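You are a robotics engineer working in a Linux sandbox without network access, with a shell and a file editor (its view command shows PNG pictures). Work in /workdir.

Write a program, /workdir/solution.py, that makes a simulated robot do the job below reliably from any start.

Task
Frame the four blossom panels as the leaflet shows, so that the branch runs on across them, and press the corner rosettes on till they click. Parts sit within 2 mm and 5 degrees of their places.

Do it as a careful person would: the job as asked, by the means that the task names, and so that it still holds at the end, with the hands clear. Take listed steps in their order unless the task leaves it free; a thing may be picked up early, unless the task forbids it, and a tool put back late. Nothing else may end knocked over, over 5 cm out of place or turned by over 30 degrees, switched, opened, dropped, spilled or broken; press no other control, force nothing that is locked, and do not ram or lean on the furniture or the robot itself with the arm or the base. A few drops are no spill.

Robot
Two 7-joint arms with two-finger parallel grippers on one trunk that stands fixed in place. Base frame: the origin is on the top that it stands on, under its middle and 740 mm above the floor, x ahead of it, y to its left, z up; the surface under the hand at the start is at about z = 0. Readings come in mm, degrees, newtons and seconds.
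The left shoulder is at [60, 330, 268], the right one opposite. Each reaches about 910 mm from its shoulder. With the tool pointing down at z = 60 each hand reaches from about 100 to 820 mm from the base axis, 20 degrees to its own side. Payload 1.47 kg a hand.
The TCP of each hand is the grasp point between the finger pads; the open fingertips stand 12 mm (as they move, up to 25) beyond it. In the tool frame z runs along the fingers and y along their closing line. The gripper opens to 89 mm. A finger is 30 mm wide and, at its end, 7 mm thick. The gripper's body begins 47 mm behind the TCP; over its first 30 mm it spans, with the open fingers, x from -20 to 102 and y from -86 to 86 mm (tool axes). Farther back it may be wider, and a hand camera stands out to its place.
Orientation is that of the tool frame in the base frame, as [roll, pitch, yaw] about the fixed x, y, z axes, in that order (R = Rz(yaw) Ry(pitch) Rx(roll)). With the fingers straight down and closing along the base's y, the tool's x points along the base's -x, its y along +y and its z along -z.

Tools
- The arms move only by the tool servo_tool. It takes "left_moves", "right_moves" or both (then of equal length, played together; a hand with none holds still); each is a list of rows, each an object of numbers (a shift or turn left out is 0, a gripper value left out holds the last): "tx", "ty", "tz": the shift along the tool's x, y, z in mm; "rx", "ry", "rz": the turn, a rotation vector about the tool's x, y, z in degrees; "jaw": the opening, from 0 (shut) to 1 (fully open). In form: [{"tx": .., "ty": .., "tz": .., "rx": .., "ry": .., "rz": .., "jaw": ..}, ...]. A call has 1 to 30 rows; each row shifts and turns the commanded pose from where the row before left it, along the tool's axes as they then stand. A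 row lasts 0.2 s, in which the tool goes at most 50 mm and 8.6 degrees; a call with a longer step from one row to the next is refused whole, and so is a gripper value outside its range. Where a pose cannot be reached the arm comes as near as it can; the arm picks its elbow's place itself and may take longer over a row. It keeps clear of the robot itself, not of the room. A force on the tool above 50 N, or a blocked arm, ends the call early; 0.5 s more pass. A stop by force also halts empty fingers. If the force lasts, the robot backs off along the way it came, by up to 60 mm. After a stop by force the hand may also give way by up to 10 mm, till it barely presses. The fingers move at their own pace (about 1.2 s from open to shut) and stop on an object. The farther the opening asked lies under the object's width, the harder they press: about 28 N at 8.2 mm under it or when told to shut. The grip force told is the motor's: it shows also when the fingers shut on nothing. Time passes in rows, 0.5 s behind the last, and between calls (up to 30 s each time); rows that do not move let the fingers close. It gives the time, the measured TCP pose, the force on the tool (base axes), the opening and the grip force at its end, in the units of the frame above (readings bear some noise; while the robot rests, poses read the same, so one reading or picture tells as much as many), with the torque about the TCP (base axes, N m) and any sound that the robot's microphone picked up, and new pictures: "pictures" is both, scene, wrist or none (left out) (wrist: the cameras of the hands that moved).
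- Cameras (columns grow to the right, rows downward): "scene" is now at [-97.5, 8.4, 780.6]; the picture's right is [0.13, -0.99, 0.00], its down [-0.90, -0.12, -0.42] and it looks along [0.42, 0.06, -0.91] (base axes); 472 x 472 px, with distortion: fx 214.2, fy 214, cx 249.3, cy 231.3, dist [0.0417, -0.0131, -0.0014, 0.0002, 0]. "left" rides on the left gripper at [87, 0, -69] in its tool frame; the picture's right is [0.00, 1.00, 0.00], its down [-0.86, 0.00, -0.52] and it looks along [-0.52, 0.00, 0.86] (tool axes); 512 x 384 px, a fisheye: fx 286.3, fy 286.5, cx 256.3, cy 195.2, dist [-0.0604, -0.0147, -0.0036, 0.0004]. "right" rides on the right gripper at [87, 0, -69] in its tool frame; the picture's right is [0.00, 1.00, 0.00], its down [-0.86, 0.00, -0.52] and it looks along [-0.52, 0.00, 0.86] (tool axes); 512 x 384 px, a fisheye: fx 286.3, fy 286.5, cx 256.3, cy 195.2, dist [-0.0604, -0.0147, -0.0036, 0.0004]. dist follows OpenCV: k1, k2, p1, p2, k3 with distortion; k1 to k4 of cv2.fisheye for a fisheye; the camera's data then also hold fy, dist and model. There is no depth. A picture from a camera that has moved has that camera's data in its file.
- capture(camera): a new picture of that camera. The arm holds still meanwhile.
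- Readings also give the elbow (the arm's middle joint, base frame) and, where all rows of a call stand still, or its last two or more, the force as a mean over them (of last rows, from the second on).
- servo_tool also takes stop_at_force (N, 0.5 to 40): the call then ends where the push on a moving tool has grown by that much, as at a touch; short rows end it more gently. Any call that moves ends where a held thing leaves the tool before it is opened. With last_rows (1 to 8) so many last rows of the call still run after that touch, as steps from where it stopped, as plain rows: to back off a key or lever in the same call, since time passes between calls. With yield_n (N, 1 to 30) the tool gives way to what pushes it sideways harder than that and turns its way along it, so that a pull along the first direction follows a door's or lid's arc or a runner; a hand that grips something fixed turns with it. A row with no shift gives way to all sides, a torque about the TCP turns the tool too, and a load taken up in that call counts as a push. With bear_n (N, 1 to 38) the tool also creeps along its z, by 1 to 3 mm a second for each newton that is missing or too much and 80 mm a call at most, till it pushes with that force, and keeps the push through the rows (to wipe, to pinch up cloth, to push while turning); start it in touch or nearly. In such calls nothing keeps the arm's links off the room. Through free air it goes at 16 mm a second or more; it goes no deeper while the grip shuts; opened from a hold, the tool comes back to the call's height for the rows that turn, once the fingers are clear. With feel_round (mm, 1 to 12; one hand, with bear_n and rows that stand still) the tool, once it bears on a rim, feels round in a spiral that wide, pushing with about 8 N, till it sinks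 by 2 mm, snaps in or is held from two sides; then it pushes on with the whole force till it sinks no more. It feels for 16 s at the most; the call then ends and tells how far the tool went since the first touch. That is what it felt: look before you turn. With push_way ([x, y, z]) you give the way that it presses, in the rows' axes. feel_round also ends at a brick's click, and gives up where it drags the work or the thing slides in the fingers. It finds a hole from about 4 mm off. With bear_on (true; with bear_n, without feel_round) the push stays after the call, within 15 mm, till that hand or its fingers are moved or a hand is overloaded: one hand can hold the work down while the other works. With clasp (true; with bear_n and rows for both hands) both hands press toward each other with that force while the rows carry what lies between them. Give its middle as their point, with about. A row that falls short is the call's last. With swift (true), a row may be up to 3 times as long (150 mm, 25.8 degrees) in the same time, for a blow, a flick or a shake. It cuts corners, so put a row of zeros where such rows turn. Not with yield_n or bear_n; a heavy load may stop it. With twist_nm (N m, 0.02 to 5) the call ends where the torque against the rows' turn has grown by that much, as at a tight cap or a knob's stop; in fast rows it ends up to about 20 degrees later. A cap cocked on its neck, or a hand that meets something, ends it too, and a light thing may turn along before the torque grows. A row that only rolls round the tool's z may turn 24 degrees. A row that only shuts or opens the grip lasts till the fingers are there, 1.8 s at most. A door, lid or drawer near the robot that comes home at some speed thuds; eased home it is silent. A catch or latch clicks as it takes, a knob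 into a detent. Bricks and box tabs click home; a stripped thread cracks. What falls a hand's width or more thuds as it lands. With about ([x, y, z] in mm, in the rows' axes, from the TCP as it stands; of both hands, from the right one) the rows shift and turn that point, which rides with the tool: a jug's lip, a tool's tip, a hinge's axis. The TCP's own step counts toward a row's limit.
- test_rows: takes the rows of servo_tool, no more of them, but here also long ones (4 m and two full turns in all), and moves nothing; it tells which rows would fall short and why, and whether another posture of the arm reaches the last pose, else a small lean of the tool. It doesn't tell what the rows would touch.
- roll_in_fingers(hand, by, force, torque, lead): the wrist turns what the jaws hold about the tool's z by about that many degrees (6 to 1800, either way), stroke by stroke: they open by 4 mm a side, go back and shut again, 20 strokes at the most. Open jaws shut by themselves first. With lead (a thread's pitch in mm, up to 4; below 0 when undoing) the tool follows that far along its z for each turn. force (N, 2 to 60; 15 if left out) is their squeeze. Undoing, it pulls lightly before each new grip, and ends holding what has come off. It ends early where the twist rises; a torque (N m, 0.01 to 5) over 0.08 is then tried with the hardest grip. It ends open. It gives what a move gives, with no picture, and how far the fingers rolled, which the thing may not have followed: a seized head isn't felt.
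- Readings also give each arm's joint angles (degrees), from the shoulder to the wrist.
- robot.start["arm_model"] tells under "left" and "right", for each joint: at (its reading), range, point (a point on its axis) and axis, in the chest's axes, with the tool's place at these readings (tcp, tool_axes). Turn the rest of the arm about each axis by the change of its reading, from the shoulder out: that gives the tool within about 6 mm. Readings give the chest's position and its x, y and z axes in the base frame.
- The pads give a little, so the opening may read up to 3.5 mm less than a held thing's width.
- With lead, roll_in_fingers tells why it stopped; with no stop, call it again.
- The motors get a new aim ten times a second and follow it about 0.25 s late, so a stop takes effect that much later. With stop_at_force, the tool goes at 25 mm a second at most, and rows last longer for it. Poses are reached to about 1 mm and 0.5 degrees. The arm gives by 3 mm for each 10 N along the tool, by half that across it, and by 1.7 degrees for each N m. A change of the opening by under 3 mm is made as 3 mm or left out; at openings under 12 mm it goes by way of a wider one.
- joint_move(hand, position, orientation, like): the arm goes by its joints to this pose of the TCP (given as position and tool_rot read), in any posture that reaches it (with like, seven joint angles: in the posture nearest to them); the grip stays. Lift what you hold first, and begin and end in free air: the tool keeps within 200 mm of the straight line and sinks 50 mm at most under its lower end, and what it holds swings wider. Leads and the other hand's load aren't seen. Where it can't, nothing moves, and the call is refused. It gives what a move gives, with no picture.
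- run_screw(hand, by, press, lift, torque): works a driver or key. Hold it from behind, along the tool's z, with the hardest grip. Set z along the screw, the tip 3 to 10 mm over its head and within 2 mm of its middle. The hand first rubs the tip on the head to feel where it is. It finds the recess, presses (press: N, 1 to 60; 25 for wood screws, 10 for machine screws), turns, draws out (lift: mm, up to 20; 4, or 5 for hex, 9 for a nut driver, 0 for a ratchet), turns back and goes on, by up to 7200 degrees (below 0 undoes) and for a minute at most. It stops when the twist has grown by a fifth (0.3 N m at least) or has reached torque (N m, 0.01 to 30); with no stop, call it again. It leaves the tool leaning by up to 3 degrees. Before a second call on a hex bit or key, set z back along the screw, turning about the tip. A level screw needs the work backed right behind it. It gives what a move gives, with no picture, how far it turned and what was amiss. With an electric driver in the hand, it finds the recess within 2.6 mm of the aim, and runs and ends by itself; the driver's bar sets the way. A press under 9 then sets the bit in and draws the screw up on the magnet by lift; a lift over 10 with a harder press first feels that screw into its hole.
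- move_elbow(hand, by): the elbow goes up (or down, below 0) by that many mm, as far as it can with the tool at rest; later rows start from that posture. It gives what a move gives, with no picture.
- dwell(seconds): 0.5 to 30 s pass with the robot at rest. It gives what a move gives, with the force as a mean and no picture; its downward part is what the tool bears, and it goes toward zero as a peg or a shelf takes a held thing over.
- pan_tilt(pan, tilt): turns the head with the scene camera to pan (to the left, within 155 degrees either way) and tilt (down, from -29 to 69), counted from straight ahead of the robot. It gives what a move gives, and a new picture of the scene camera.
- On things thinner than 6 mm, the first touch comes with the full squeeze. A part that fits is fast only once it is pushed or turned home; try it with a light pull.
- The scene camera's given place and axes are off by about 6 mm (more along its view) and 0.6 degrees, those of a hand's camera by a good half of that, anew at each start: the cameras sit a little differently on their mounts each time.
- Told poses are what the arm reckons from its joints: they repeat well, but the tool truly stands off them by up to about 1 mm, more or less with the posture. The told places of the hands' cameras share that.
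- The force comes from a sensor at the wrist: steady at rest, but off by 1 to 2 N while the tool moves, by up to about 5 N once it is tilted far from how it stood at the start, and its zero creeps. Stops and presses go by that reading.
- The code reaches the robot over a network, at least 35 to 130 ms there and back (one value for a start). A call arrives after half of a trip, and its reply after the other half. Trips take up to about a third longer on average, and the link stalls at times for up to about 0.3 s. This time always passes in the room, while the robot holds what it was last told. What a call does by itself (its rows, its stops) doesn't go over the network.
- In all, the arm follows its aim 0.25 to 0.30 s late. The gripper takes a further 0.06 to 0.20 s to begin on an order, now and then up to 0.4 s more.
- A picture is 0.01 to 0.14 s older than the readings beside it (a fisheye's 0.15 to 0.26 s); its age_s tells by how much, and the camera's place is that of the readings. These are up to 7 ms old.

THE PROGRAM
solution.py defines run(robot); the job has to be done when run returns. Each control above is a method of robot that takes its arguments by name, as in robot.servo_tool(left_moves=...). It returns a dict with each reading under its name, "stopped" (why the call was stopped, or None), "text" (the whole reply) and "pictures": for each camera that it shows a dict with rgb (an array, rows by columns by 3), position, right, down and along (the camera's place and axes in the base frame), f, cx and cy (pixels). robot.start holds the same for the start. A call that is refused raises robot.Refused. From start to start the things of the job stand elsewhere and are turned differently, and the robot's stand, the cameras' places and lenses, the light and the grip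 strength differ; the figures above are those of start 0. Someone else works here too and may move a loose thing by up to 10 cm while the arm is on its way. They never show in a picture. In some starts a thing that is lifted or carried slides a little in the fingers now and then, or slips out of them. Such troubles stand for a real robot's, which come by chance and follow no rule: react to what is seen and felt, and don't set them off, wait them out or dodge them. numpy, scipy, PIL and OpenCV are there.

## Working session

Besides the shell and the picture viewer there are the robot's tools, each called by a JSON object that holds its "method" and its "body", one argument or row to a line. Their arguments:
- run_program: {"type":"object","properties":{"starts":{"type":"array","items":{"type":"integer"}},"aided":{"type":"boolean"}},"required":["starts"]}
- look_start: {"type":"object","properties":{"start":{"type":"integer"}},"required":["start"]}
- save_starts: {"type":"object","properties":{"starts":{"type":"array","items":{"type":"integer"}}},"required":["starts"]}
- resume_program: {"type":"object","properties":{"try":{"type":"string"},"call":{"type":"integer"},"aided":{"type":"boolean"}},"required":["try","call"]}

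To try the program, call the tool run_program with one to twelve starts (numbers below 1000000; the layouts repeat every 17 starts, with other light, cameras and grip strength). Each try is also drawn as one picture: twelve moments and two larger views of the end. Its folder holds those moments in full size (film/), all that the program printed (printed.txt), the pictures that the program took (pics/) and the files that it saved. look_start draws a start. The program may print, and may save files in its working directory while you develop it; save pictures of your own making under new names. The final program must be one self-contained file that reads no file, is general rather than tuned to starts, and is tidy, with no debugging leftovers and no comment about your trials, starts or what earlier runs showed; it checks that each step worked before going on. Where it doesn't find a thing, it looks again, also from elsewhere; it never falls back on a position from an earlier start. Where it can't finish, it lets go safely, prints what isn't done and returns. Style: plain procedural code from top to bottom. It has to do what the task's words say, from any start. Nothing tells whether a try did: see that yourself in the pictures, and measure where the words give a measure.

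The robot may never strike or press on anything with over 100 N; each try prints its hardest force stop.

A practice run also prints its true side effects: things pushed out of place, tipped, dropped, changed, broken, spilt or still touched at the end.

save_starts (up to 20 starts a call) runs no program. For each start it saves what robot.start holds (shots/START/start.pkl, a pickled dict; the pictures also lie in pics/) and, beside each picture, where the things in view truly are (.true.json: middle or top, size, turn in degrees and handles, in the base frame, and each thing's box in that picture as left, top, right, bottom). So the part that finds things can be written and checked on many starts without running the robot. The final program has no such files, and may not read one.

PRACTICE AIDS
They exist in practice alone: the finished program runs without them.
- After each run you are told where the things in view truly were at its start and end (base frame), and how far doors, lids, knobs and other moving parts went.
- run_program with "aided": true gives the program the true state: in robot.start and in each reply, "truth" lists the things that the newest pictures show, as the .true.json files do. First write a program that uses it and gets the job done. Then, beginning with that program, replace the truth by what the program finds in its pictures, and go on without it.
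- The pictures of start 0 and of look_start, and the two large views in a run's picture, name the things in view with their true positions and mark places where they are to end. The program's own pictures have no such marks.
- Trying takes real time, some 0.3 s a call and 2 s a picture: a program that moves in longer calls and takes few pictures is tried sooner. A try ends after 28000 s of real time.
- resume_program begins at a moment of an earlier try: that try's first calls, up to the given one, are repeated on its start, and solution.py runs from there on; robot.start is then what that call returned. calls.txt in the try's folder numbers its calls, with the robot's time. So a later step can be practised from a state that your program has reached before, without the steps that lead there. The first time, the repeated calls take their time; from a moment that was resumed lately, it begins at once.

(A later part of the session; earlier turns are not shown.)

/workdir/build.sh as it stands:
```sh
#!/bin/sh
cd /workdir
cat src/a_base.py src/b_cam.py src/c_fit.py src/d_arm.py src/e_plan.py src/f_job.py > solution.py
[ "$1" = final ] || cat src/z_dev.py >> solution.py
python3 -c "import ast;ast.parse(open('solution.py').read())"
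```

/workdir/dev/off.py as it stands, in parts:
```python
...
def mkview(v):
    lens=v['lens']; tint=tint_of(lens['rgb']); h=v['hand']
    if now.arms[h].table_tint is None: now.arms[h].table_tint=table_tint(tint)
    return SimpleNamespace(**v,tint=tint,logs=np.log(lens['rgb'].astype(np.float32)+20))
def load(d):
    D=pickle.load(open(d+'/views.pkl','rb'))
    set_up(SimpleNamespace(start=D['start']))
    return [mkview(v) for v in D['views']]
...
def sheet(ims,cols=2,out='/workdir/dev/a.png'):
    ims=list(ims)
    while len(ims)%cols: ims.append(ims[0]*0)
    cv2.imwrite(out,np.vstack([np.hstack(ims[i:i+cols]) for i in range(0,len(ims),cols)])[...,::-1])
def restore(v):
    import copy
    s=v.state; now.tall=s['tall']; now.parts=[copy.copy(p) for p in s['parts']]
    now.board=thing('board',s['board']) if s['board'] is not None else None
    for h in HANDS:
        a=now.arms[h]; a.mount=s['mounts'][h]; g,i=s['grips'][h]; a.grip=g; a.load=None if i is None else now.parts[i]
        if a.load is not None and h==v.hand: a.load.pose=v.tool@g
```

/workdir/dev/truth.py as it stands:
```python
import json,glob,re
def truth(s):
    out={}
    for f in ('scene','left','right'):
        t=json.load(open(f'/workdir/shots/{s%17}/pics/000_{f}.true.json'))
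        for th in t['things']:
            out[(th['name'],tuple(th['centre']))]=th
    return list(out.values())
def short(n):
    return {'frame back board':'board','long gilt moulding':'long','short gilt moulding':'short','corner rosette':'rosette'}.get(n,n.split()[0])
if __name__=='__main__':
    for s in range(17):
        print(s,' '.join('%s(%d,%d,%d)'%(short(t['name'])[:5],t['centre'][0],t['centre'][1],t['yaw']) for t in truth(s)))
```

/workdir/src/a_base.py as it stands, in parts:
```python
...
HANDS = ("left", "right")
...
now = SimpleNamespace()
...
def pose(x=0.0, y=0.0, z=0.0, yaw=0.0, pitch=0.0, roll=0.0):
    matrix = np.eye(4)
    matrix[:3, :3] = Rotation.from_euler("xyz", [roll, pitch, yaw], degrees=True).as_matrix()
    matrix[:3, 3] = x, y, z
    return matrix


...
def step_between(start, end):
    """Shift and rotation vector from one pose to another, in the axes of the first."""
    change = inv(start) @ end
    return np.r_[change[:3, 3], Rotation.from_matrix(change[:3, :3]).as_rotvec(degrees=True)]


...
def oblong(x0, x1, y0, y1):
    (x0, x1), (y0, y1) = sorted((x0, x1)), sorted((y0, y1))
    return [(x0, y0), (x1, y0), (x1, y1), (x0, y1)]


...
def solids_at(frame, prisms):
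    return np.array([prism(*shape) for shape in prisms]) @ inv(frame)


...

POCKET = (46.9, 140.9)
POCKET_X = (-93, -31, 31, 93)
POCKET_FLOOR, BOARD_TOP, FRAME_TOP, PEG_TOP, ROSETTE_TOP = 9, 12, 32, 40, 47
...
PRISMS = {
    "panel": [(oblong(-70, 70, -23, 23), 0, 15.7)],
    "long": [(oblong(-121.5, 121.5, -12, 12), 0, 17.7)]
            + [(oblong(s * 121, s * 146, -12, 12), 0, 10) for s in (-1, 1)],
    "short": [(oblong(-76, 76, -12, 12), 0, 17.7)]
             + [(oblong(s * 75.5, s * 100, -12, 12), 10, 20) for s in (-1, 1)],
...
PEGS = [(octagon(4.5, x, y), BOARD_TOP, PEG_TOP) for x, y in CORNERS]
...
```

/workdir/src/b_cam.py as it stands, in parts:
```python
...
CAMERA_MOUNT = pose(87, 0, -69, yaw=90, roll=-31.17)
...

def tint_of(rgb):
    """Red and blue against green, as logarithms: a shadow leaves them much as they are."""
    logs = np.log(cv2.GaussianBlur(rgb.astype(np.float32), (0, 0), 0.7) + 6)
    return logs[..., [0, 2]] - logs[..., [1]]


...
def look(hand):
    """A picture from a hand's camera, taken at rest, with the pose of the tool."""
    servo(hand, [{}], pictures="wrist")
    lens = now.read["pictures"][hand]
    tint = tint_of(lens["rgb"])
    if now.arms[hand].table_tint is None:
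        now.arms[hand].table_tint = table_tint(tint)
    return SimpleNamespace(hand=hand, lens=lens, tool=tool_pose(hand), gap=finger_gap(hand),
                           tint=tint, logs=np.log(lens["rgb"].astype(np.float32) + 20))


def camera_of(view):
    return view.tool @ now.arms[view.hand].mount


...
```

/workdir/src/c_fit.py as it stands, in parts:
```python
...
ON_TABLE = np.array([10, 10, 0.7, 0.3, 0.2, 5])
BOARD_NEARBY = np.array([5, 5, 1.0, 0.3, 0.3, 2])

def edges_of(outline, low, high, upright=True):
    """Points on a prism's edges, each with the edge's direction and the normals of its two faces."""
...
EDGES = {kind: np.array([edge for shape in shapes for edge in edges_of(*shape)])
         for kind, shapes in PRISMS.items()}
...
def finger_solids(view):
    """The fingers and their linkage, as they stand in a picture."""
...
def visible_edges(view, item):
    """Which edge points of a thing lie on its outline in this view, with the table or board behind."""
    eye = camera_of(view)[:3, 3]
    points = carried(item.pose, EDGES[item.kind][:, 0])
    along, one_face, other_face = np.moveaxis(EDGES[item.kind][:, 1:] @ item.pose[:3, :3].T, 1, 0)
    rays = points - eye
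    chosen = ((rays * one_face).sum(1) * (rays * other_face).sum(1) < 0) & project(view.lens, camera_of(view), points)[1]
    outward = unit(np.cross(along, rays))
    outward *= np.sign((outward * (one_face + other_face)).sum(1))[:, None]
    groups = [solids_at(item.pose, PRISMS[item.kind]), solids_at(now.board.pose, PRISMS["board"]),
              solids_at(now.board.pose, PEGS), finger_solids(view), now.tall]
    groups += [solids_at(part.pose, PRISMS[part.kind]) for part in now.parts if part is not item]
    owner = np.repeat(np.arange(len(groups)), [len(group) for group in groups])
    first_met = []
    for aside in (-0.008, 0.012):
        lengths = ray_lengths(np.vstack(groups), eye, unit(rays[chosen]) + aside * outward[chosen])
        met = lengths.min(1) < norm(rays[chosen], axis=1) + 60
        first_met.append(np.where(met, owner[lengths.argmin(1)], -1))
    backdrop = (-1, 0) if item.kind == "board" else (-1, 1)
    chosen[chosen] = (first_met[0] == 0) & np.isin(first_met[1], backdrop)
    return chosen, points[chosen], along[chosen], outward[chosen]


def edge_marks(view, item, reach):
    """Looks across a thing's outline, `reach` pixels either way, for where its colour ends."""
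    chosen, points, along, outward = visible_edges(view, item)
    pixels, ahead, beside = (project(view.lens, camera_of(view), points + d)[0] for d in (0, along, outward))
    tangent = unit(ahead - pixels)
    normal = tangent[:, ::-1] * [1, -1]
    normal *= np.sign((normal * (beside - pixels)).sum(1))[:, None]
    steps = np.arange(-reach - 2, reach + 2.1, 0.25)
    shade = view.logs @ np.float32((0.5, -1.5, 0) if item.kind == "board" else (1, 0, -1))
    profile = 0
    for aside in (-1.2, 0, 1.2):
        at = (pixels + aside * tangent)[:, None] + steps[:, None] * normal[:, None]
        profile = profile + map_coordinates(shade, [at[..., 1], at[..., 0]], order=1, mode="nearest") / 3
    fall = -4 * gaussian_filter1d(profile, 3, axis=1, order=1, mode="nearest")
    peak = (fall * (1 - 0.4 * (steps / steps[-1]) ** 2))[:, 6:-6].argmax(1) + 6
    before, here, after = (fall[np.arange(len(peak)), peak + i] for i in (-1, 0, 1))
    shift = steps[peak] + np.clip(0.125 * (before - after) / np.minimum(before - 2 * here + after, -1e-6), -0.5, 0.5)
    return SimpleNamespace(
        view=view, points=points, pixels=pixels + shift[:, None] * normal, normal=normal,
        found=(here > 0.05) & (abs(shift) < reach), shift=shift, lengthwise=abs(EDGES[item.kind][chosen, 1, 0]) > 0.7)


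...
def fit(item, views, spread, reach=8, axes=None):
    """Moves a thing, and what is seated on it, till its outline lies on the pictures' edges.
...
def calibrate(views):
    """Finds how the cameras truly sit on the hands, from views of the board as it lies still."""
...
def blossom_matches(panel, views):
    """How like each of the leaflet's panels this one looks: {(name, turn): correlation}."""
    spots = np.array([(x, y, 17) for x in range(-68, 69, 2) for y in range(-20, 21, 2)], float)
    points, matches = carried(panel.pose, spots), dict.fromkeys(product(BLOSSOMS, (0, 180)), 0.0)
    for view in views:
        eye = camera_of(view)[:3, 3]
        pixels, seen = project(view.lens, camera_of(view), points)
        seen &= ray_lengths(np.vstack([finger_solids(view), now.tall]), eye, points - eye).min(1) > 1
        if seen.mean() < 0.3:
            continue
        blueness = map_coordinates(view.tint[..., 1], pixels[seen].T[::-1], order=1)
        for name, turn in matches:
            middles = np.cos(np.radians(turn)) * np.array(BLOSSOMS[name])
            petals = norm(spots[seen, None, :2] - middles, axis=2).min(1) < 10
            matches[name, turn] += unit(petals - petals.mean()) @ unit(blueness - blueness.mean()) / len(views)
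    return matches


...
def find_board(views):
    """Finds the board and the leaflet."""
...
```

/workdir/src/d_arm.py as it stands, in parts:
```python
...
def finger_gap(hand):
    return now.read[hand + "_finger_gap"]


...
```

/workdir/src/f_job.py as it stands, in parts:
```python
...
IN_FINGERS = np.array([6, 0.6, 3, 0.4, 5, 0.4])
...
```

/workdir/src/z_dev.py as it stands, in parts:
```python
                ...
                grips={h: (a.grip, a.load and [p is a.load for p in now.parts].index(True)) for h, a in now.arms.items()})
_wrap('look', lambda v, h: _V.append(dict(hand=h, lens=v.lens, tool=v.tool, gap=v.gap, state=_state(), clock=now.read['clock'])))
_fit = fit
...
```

View /workdir/dev/a.png

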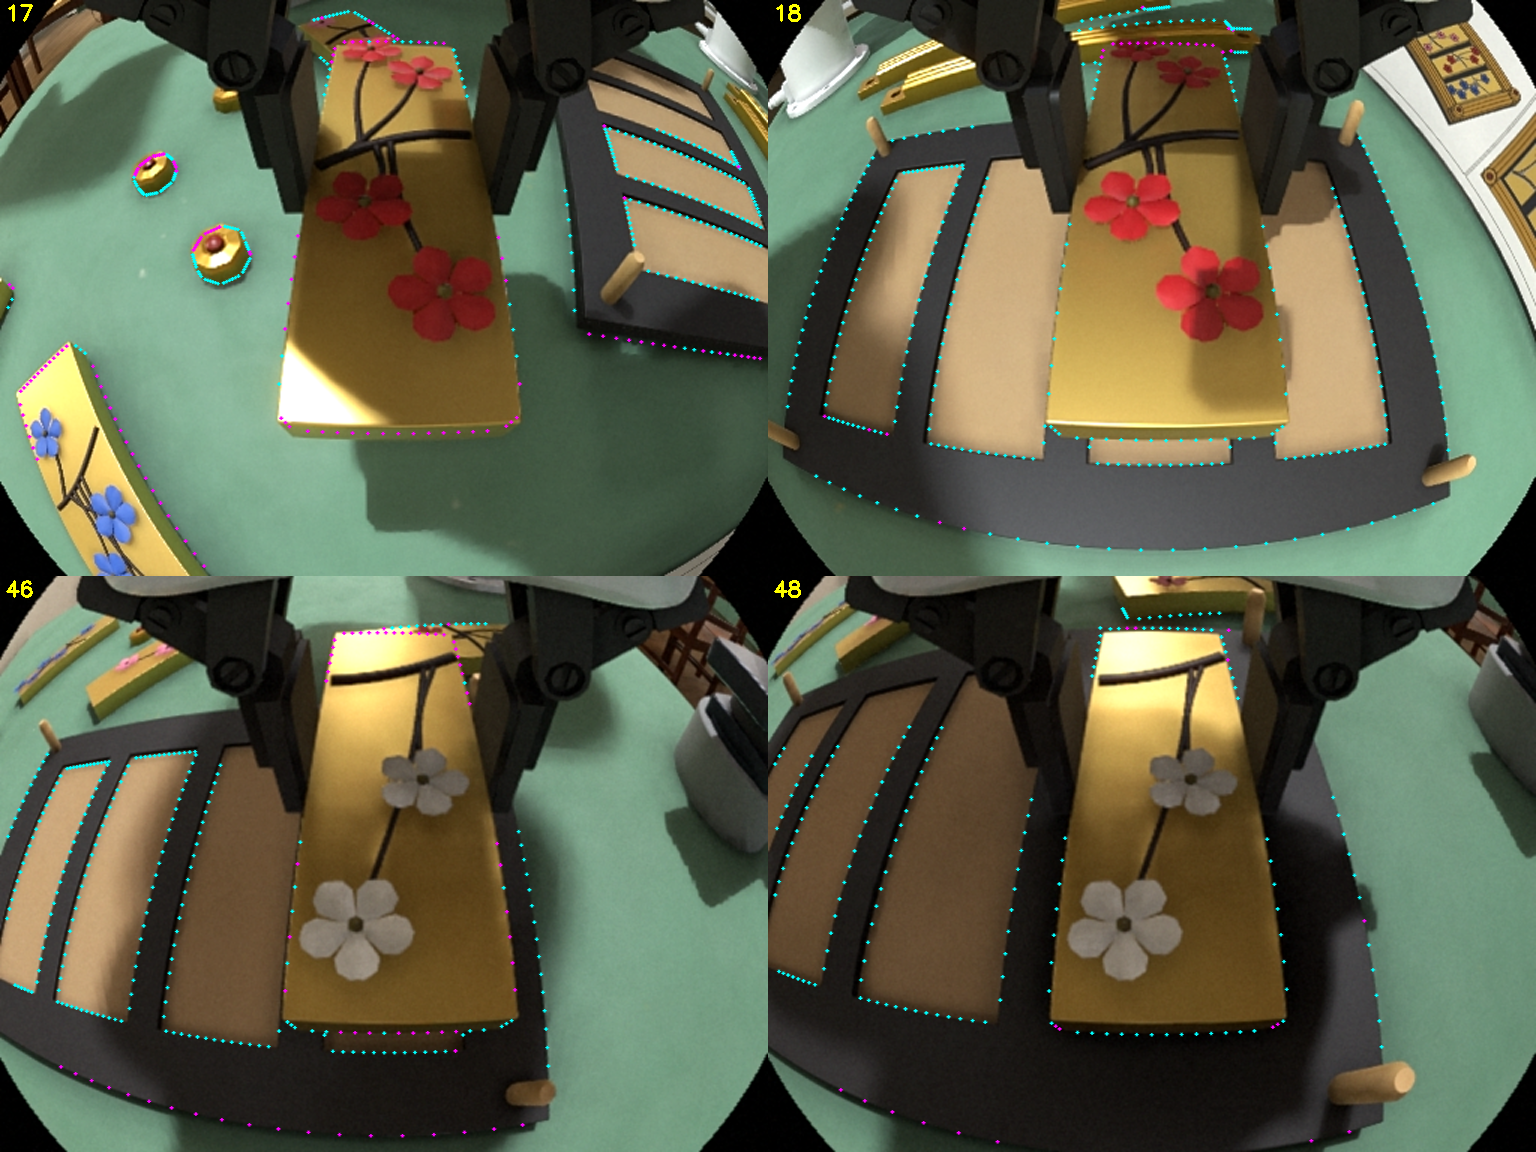

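```bash
cd /workdir && cut -c1-160 runs/013_start3/log.txt | tail -n +91 | grep -E "lower|off_seat|line_up" | head -30; python3 - <<'EOF'
import re
s=open('src/c_fit.py').read()
s=s.replace('''    groups = [solids_at(item.pose, PRISMS[item.kind]), solids_at(now.board.pose, PRISMS["board"]),
              solids_at(now.board.pose, PEGS), finger_solids(view), now.tall]''','''    groups = [solids_at(item.pose, PRISMS[item.kind]), solids_at(np.eye(4), GROUND), solids_at(now.board.pose, PRISMS["board"]),
              solids_at(now.board.pose, PEGS), finger_solids(view), now.tall]''')
s=s.replace('''        met = lengths.min(1) < norm(rays[chosen], axis=1) + 60
        first_met.append(np.where(met, owner[lengths.argmin(1)], -1))
    backdrop = (-1, 0) if item.kind == "board" else (-1, 1)
''','''        first_met.append(owner[lengths.argmin(1)])
    backdrop = (1, 0) if item.kind == "board" else (1, 2)
''')
s=s.replace('''BOARD_NEARBY =''','''GROUND = [(oblong(-3000, 3000, -3000, 3000), -100, -8)]
BOARD_NEARBY =''')
open('src/c_fit.py','w').write(s)
EOF
./build.sh; cat > dev/t1.py <<'EOF'
from off import *
V=load(glob.glob('runs/013*')[0])
old=S.edge_marks
def lin(view,item,reach):
    m=old(view,item,reach)
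    t=np.arange(-3,3.1,.25); at=m.pixels[:,None]+t[:,None]*m.normal[:,None]; tg=m.normal[:,::-1]*[1,-1]
    rgb=view.lens['rgb'].astype(np.float32)
    if G!=1: rgb=(rgb/255)**G
    p=sum(np.stack([map_coordinates(rgb[...,c],[(at+a*tg[:,None])[...,1],(at+a*tg[:,None])[...,0]],order=1,mode='nearest') for c in range(3)],-1) for a in (-1.2,0,1.2))/3
    i,o=p[:,:4].mean(1),p[:,-4:].mean(1); d=i-o
    s=np.clip(((p-o[:,None])*d[:,None]).sum(-1)/((d*d).sum(-1)[:,None]+1e-9),0,1)
    e=(s[:,4:-4].mean(1)-.5)*4.25
    m.pixels=m.pixels+e[:,None]*m.normal; m.shift=m.shift+e
    return m
for name,f,G in (('log',old,1),('lin',lin,1),('lin2.2',lin,2.2)):
    S.edge_marks=f; print(name)
    restore(V[15]); 
    for h in HANDS: now.arms[h].mount=CAMERA_MOUNT
    calibrate(V[:16]); M={h:now.arms[h].mount for h in HANDS}; print([step_between(CAMERA_MOUNT,M[h]) for h in HANDS], now.board.pose[:3,3])
    for grp in ((17,18),(25,26),(32,33),(45,46,47,48,49,50)):
        restore(V[grp[0]]); g0=now.arms[V[grp[0]].hand].grip
        for i in grp:
            v=V[i]; restore(v); a=now.arms[v.hand]; a.mount=M[v.hand]; p=a.load; p.pose=p0=v.tool@g0
            q=fit(p,[v],IN_FINGERS,10,v.tool@pose(z=20)); print('  ',i,p.name,'q%.2f'%q,step_between(p0,p.pose),'z %.1f'%p.pose[2,3])
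EOF
python3 dev/t1.py
```

```text
  373 v49   lower 8.5 True [240.5, 9.0, 38.6] F [-0.4, 0.2, -0.1] 
  374 v50   off_seat white [0.3, 2.6] [0.1, -0.3, 2.4, -0.1, -0.2, 0.0]
  378 v51   line_up [-0.35, 0.1, -0.07, -0.07, 0.05, -0.01]
  379 v51   lower 8.5 True [240.0, 9.2, 38.5] F [-0.3, -0.1, 0.9] 
  380 v52   off_seat white [0.5, 2.4] [0.5, 0.1, 2.2, -0.1, -0.1, 0.1]
  386 v53   line_up [0.44, -0.35, 0.28, -0.11, 0.06, -0.02]
  387 v53   lower 8.5 True [240.4, 8.2, 38.7] F [-0.5, 0.9, 1.0] 
  388 v54   off_seat white [0.4, 2.7] [-0.2, -0.3, 2.4, -0.1, -0.2, -0.0]
  392 v55   line_up [0.03, 0.18, -0.42, -0.37, 0.11, 0.14]
  394 v55   lower 8.5 True [241.2, 8.7, 38.5] F [-0.1, 1.2, 0.4] 
  394 v56   off_seat white [0.9, 2.8] [0.0, -0.8, 2.5, -0.3, -0.2, 0.1]
  399 v57   line_up [0.12, 0.45, -0.05, 0.09, 0.16, 0.07]
  400 v57   lower 8.5 True [239.0, 9.6, 41.2] F [-0.4, 0.8, 0.2] 
  401 v58   off_seat white [1.1, 6.3] [0.4, 0.8, 5.7, -0.3, -0.4, -0.3]
  405 v59   line_up [-0.11, -0.43, -0.3, 0.08, 0.14, 0.08]
  406 v59   lower 8.5 True [240.2, 8.3, 38.5] F [0.0, 1.1, 0.1] 
  407 v60   off_seat white [0.3, 2.7] [-0.3, -0.2, 2.6, 0.1, -0.1, 0.0]
  411 v61   line_up [-0.21, -0.36, 0.48, 0.05, 0.13, 0.11]
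  413 v61   lower 8.5 True [241.6, 11.1, 39.8] F [-0.4, 0.7, 0.7] 
  414 v62   off_seat white [2.2, 5.4] [2.2, -0.7, 3.9, -0.1, -1.2, 0.0]
  420 v63   line_up [-0.31, 0.98, -0.03, 0.09, -0.07, 0.03]
  422 v63   lower 8.5 True [239.0, 6.5, 40.3] F [0.5, 0.2, -0.5] 
  422 v64   off_seat white [2.7, 6.1] [-2.6, 0.6, 4.8, -0.1, 1.0, -0.2]
  427 v65   line_up [0.4, -0.27, 0.21, -0.33, -0.03, 0.02]
  429 v65   lower 8.5 True [240.7, 8.9, 38.0] F [-0.5, 0.4, 0.8] 
  430 v66   off_seat white [0.7, 2.6] [0.4, -0.5, 2.4, -0.3, -0.1, -0.1]
log
[array([ 2.89, -3.49,  5.29, -0.11,  0.42, -0.32]), array([ 4.11,  3.28,  2.58,  0.08,  0.06, -0.37])] [331.27 -12.98  -0.04]
   17 red q0.89 [-1.23 -0.16 -1.05  0.04 -0.73 -0.11] z 54.4
   18 red q1.00 [-1.37 -0.02 -1.38  0.    0.41 -0.12] z 56.6
   25 red q0.84 [-0.55 -0.08 -2.   -0.03  0.25 -0.04] z 54.6
   26 red q1.00 [-0.53 -0.04 -2.08  0.02  0.54 -0.05] z 56.4
   32 pink q0.84 [ 0.43  0.16 -0.73 -0.   -0.64  0.27] z 55.5
   33 pink q0.79 [ 0.3  -0.01 -1.09 -0.01 -0.01  0.08] z 57.0
   45 white q0.93 [ 0.07 -0.34 -0.68  0.05  0.22 -0.  ] z 54.4
   46 white q0.62 [-1.05 -0.6   1.9   0.06  0.41  0.1 ] z 58.9
   47 white q0.90 [ 0.8  -0.62  1.99 -0.04  0.06  0.12] z 16.4
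   48 white q0.88 [ 0.52 -0.6   1.69 -0.06  0.07  0.07] z 11.5
   49 white q0.92 [ 0.68 -0.63  1.96 -0.01  0.13  0.14] z 17.0
   50 white q0.78 [ 0.61 -0.6   1.82 -0.03  0.03  0.11] z 11.7
lin
[array([ 2.75, -3.3 ,  5.11, -0.08,  0.45, -0.34]), array([ 4.07,  3.42,  2.42,  0.1 ,  0.07, -0.37])] [331.28 -12.94  -0.04]
   17 red q1.00 [-1.3  -0.11 -0.78  0.01 -0.03  0.03] z 54.6
   18 red q0.92 [-1.41 -0.08 -0.8  -0.    0.47 -0.12] z 57.1
   25 red q0.84 [-0.48 -0.17 -1.57  0.02 -0.04  0.06] z 55.0
   26 red q1.00 [-0.47 -0.15 -1.66  0.03  0.23  0.04] z 56.8
   32 pink q0.91 [ 0.75 -0.09 -0.81  0.05 -0.    0.09] z 55.4
   33 pink q0.37 [ 0.92 -0.07 -0.58 -0.   -0.33  0.18] z 57.5
   45 white q1.00 [ 0.11 -0.42 -0.15  0.03  0.01  0.01] z 55.0
   46 white q0.64 [-1.85 -0.44 -0.12  0.03 -0.2   0.08] z 56.9
   47 white q0.75 [ 0.22 -0.53  0.53 -0.01  0.03  0.11] z 15.0
   48 white q0.84 [ 0.11 -0.54  0.52 -0.02  0.15  0.12] z 10.3
   49 white q0.79 [ 0.2  -0.52  0.51  0.04  0.14  0.13] z 15.5
   50 white q0.78 [ 0.09 -0.53  0.55  0.03  0.18  0.14] z 10.5
lin2.2
[array([ 2.71, -3.36,  5.07, -0.1 ,  0.46, -0.34]), array([ 4.1 ,  3.28,  2.33,  0.07,  0.07, -0.37])] [331.29 -12.96  -0.02]
   17 red q1.00 [-1.33 -0.13 -0.81  0.    0.05  0.05] z 54.6
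   18 red q0.85 [-1.4  -0.16 -0.76 -0.    0.12 -0.05] z 57.2
   25 red q0.78 [-0.51 -0.2  -1.44 -0.01 -0.22  0.08] z 55.1
   26 red q1.00 [-0.49 -0.25 -1.43  0.02 -0.25  0.1 ] z 57.0
   32 pink q0.91 [ 0.86 -0.18 -0.8   0.02  0.1   0.06] z 55.4
   33 pink q0.42 [ 0.87 -0.08 -0.18 -0.01 -0.89  0.25] z 57.9
   45 white q0.94 [ 0.23 -0.48 -0.04  0.01  0.    0.03] z 55.1
   46 white q0.61 [-1.79 -0.47 -0.29  0.02 -0.23  0.07] z 56.7
   47 white q0.66 [ 0.22 -0.56  0.24  0.    0.04  0.13] z 14.7
   48 white q0.78 [ 0.08 -0.57  0.2  -0.03  0.18  0.12] z 10.0
   49 white q0.67 [ 0.17 -0.55  0.27  0.04  0.15  0.13] z 15.3
   50 white q0.72 [ 0.09 -0.56  0.26  0.02  0.2   0.15] z 10.2
```

```bash
cd /workdir && cat > dev/t2.py <<'EOF'
exec(open('dev/t1.py').read().split('for name,f,G')[0])
G=1; S.edge_marks=lin
ims=[]
for i in (33,46,47,18):
    v=V[i]; restore(v); a=now.arms[v.hand]; p=a.load
    fit(p,[v],IN_FINGERS,10,v.tool@pose(z=20))
    sc=5
    im=cv2.resize(np.clip(v.lens['rgb']*1.3,0,255).astype(np.uint8),None,fx=sc,fy=sc,interpolation=cv2.INTER_CUBIC)
    for f,c in ((old,(255,0,0)),(lin,(0,255,255))):
        m=f(v,p,2)
        for u in m.pixels: cv2.circle(im,tuple((((u+.5)*sc-.5)*8).round().astype(int)),12,c,-1,cv2.LINE_AA,3)
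    ims.append(im[::-1,::-1][230*sc:320*sc,170*sc:365*sc])
sheet(ims)
EOF
python3 dev/t2.py
```

```text
(no output)
```

View /workdir/dev/a.png

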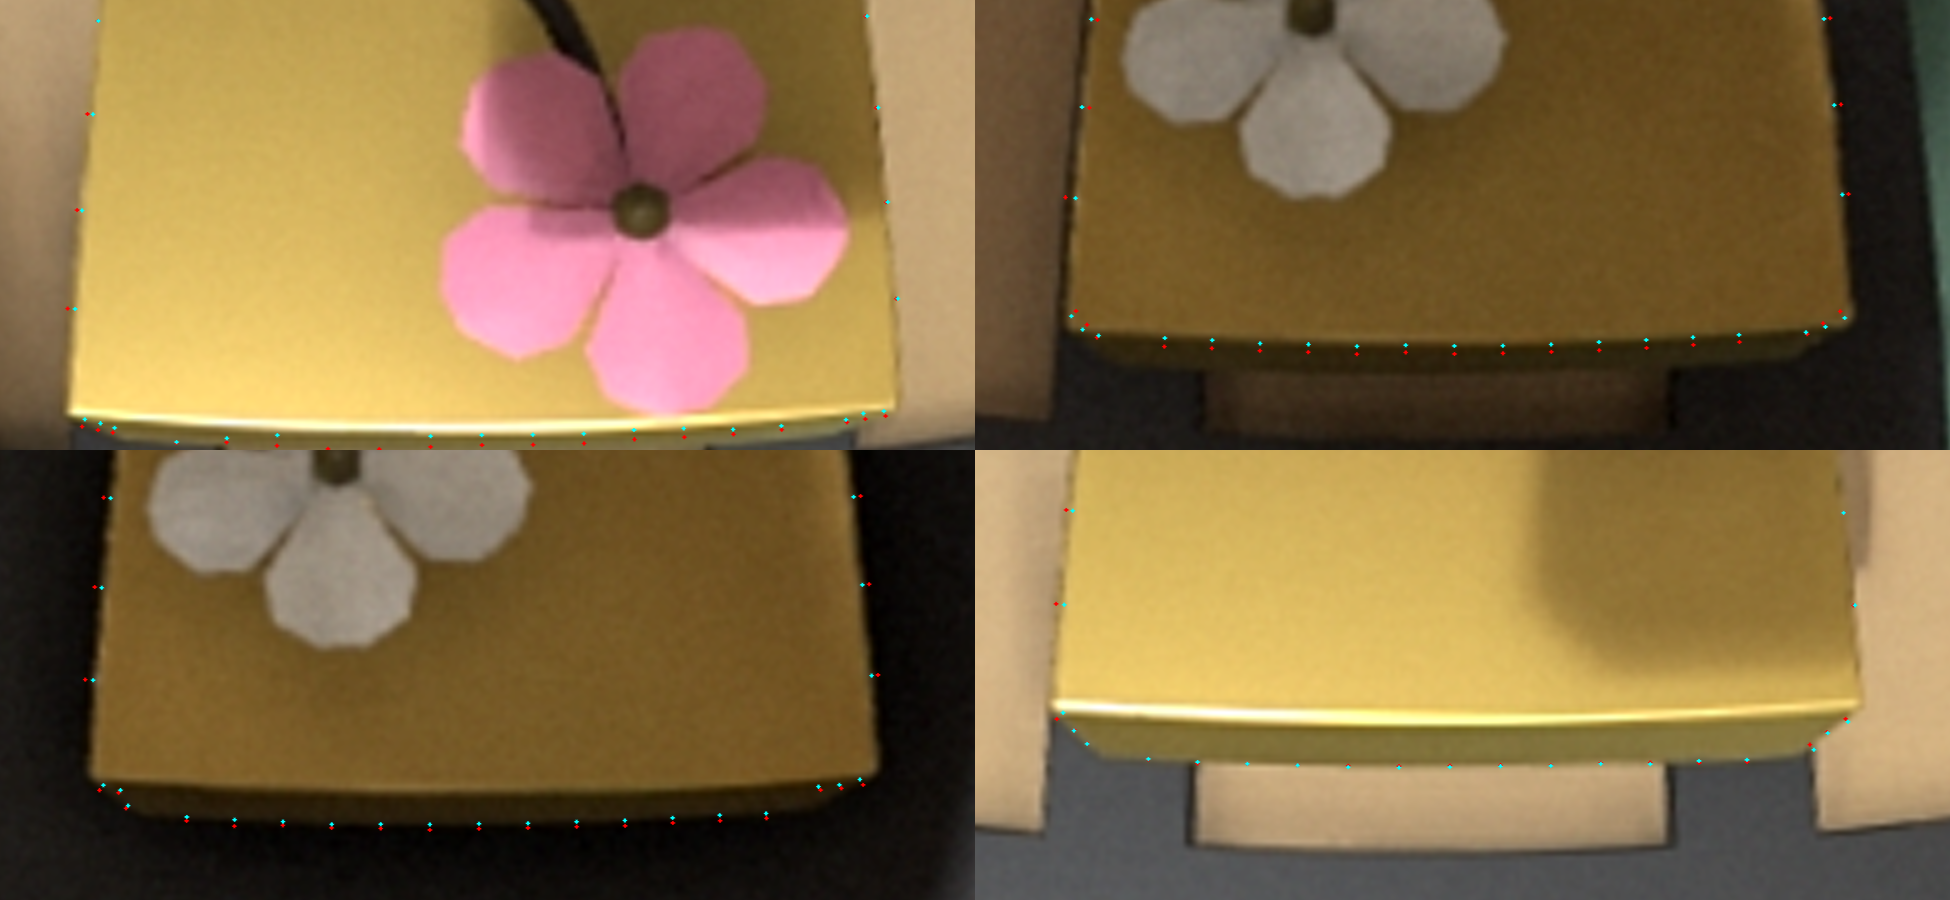

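```bash
cd /workdir && python3 - <<'EOF'
s=open('src/c_fit.py').read()
a=s.index('    steps = np.arange(-reach - 2'); b=s.index('    return SimpleNamespace(\n        view=view, points')
s=s[:a]+'''    steps = np.arange(-reach - 3.5, reach + 3.6, 0.25)
    at = pixels[:, None] + steps[:, None] * normal[:, None]
    profile = np.mean([sample(view.lens["rgb"], at + aside * tangent[:, None]) for aside in (-1.2, 0, 1.2)], axis=0)
    shade = np.log(profile + 20) @ ((0.5, -1.5, 0) if item.kind == "board" else (1, 0, -1))
    fall = -4 * gaussian_filter1d(shade, 3, axis=1, order=1, mode="nearest")
    peak = (fall * (1 - 0.4 * (steps / steps[-1]) ** 2))[:, 12:-12].argmax(1) + 12
    rows = np.arange(len(peak))

    # The edge lies where the colour is half way from that inside to that outside.
    window = profile[rows[:, None], peak[:, None] + np.arange(-12, 13)]
    window -= window[:, -4:].mean(1, keepdims=True)
    contrast = window[:, :4].mean(1, keepdims=True)
    inside = np.clip((window * contrast).sum(2) / ((contrast ** 2).sum(2) + 1e-6), 0, 1)
    shift = steps[peak] + np.clip(4.25 * (inside[:, 4:-4].mean(1) - 0.5), -1.3, 1.3)
'''+s[b:]
s=s.replace('found=(here > 0.05) & (abs(shift) < reach), shift=shift, lengthwise','found=(fall[rows, peak] > 0.05) & (abs(shift) < reach), shift=shift,\n        lengthwise')
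s=s.replace('blueness = map_coordinates(view.tint[..., 1], pixels[seen].T[::-1], order=1)','blueness = sample(view.tint, pixels[seen])[:, 1]')
open('src/c_fit.py','w').write(s)
s=open('src/b_cam.py').read()
s=s.replace('''def tint_of(''','''def sample(image, pixels):
    """An image's channels at these pixels."""
    at = [pixels[..., 1], pixels[..., 0]]
    return np.stack([map_coordinates(channel, at, float, order=1, mode="nearest") for channel in np.moveaxis(image, 2, 0)], -1)


def tint_of(''')
s=s.replace('''gap=finger_gap(hand),
                           tint=tint, logs=np.log(lens["rgb"].astype(np.float32) + 20))''','gap=finger_gap(hand), tint=tint)')
open('src/b_cam.py','w').write(s)
s=open('src/z_dev.py').read()
s=s.replace("clock=now.read['clock'])","clock=now.read['clock'], read={k: x for k, x in now.read.items() if k != 'pictures'})")
open('src/z_dev.py','w').write(s)
EOF
./build.sh; cat > dev/t1.py <<'EOF'
from off import *
def setp(w,l):
    EDGES["board"] = np.array(edges_of(oblong(-146, 146, -100, 100), 0, BOARD_TOP) + [
    edge for x in POCKET_X for edge in edges_of(oblong(x - w / 2, x + w / 2, -l / 2, l / 2)[::-1], POCKET_FLOOR, BOARD_TOP, upright=False)])
for d in sorted(glob.glob('runs/01[123]_*')):
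    V=load(d)[:16]; now.parts=[]; setp(46.9,140.9)
    find_board(V); calibrate(V)
    # mean signed shift in mm per edge class
    acc={}
    for v in V[-6:]:
        m=edge_marks(v,now.board,2); ch,pts,al,out=visible_edges(v,now.board); E=EDGES['board'][ch]
        mm=m.shift*norm(pts-camera_of(v)[:3,3],axis=1)/286
        for e,x,f in zip(E,mm,m.found):
            if f: acc.setdefault(('outer' if abs(e[0,0])>140 or abs(e[0,1])>95 else 'pocket','x' if abs(e[1,0])>.7 else 'y' if abs(e[1,1])>.7 else 'z',int(e[0,2])),[]).append(x)
    print(d[5:],[step_between(CAMERA_MOUNT,now.arms[h].mount)[:3].round(1) for h in HANDS],' '.join('%s%s%d %.2f'%(k[0][0],k[1],k[2],np.median(x)) for k,x in sorted(acc.items()) if len(x)>15))
EOF
python3 dev/t1.py
```

```text
011_start1 [array([ 2. ,  1.1, -5.8]), array([2.8, 3.4, 4.2])] ox0 0.03 ox12 0.05 oy0 -0.23 oy12 0.11 px9 -0.09 px12 -0.17 py9 -0.10 py12 -0.22
011_start10 [array([-1.2,  1.4, -1. ]), array([ 0.4, -0.6, -3.9])] ox0 -0.33 ox12 -0.03 oy0 -0.31 oy12 0.00 px9 -0.07 px12 -0.11 py9 -0.11 py12 -0.28
011_start4 [array([-1.6,  1.5, -6.1]), array([ 2.9,  1.6, -3.3])] ox0 0.29 ox12 0.08 oy0 2.22 oy12 0.16 px9 -0.06 px12 0.00 py9 -0.00 py12 -0.20
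012_start11 [array([ 2.2, -0.2, -1.2]), array([ 1.7,  2.9, -1.1])] ox0 0.13 ox12 -0.06 oy0 -0.29 oy12 -0.03 px9 -0.16 px12 -0.18 py9 -0.13 py12 -0.25
012_start14 [array([ 1.1,  1.2, -3.9]), array([ 2.1,  2.9, -0.3])] ox0 -0.12 ox12 0.11 oy0 -0.19 oy12 -0.05 px9 -0.08 px12 -0.05 py9 -0.11 py12 -0.18
012_start6 [array([-2. ,  3.3,  1.9]), array([1.5, 1.3, 0.4])] ox0 -0.46 ox12 -0.34 oy0 -0.08 oy12 -0.36 px9 -0.31 px12 -0.34 py9 -0.22 py12 -0.44
012_start7 [array([-0.6,  1.4,  3.2]), array([1.5, 1.5, 3.2])] ox0 0.32 ox12 0.07 oy0 -0.24 oy12 0.08 px9 0.02 px12 -0.18 py9 -0.15 py12 -0.11
013_start3 [array([ 2.8, -3.3,  5.1]), array([4.1, 3.4, 2.4])] ox12 0.29 oy12 0.10 px9 0.31 px12 0.43 py9 0.08 py12 0.05
```

```bash
cd /workdir && sed -i 's/POCKET = (46.9, 140.9)/POCKET = (46.6, 140.6)/' src/a_base.py && grep -n "" runs/013_start3/calls.txt | sed -n '88,112p' | cut -c1-200; ls runs/013_start3
```

```text
88:88 141.8 s servo_tool
89:89 142.9 s servo_tool
90:90 143.7 s servo_tool
91:91 145.2 s servo_tool
92:92 147.2 s servo_tool
93:93 147.4 s test_rows
94:94 153.7 s servo_tool
95:95 154.6 s servo_tool
96:96 154.7 s test_rows
97:97 156.8 s servo_tool
98:98 157.7 s servo_tool
99:99 157.9 s test_rows
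100:100 160.0 s servo_tool
101:101 160.9 s servo_tool
102:102 161.0 s test_rows
103:103 163.1 s servo_tool
104:104 164.0 s servo_tool
105:105 164.2 s test_rows
106:106 166.3 s servo_tool
107:107 167.2 s servo_tool
108:108 173.0 s move_elbow
109:109 174.0 s move_elbow
110:110 174.2 s test_rows
111:111 177.3 s servo_tool
112:112 177.5 s test_rows
calls.txt
film
film.png
log.txt
pics
printed.txt
solution.py
views.pkl
```

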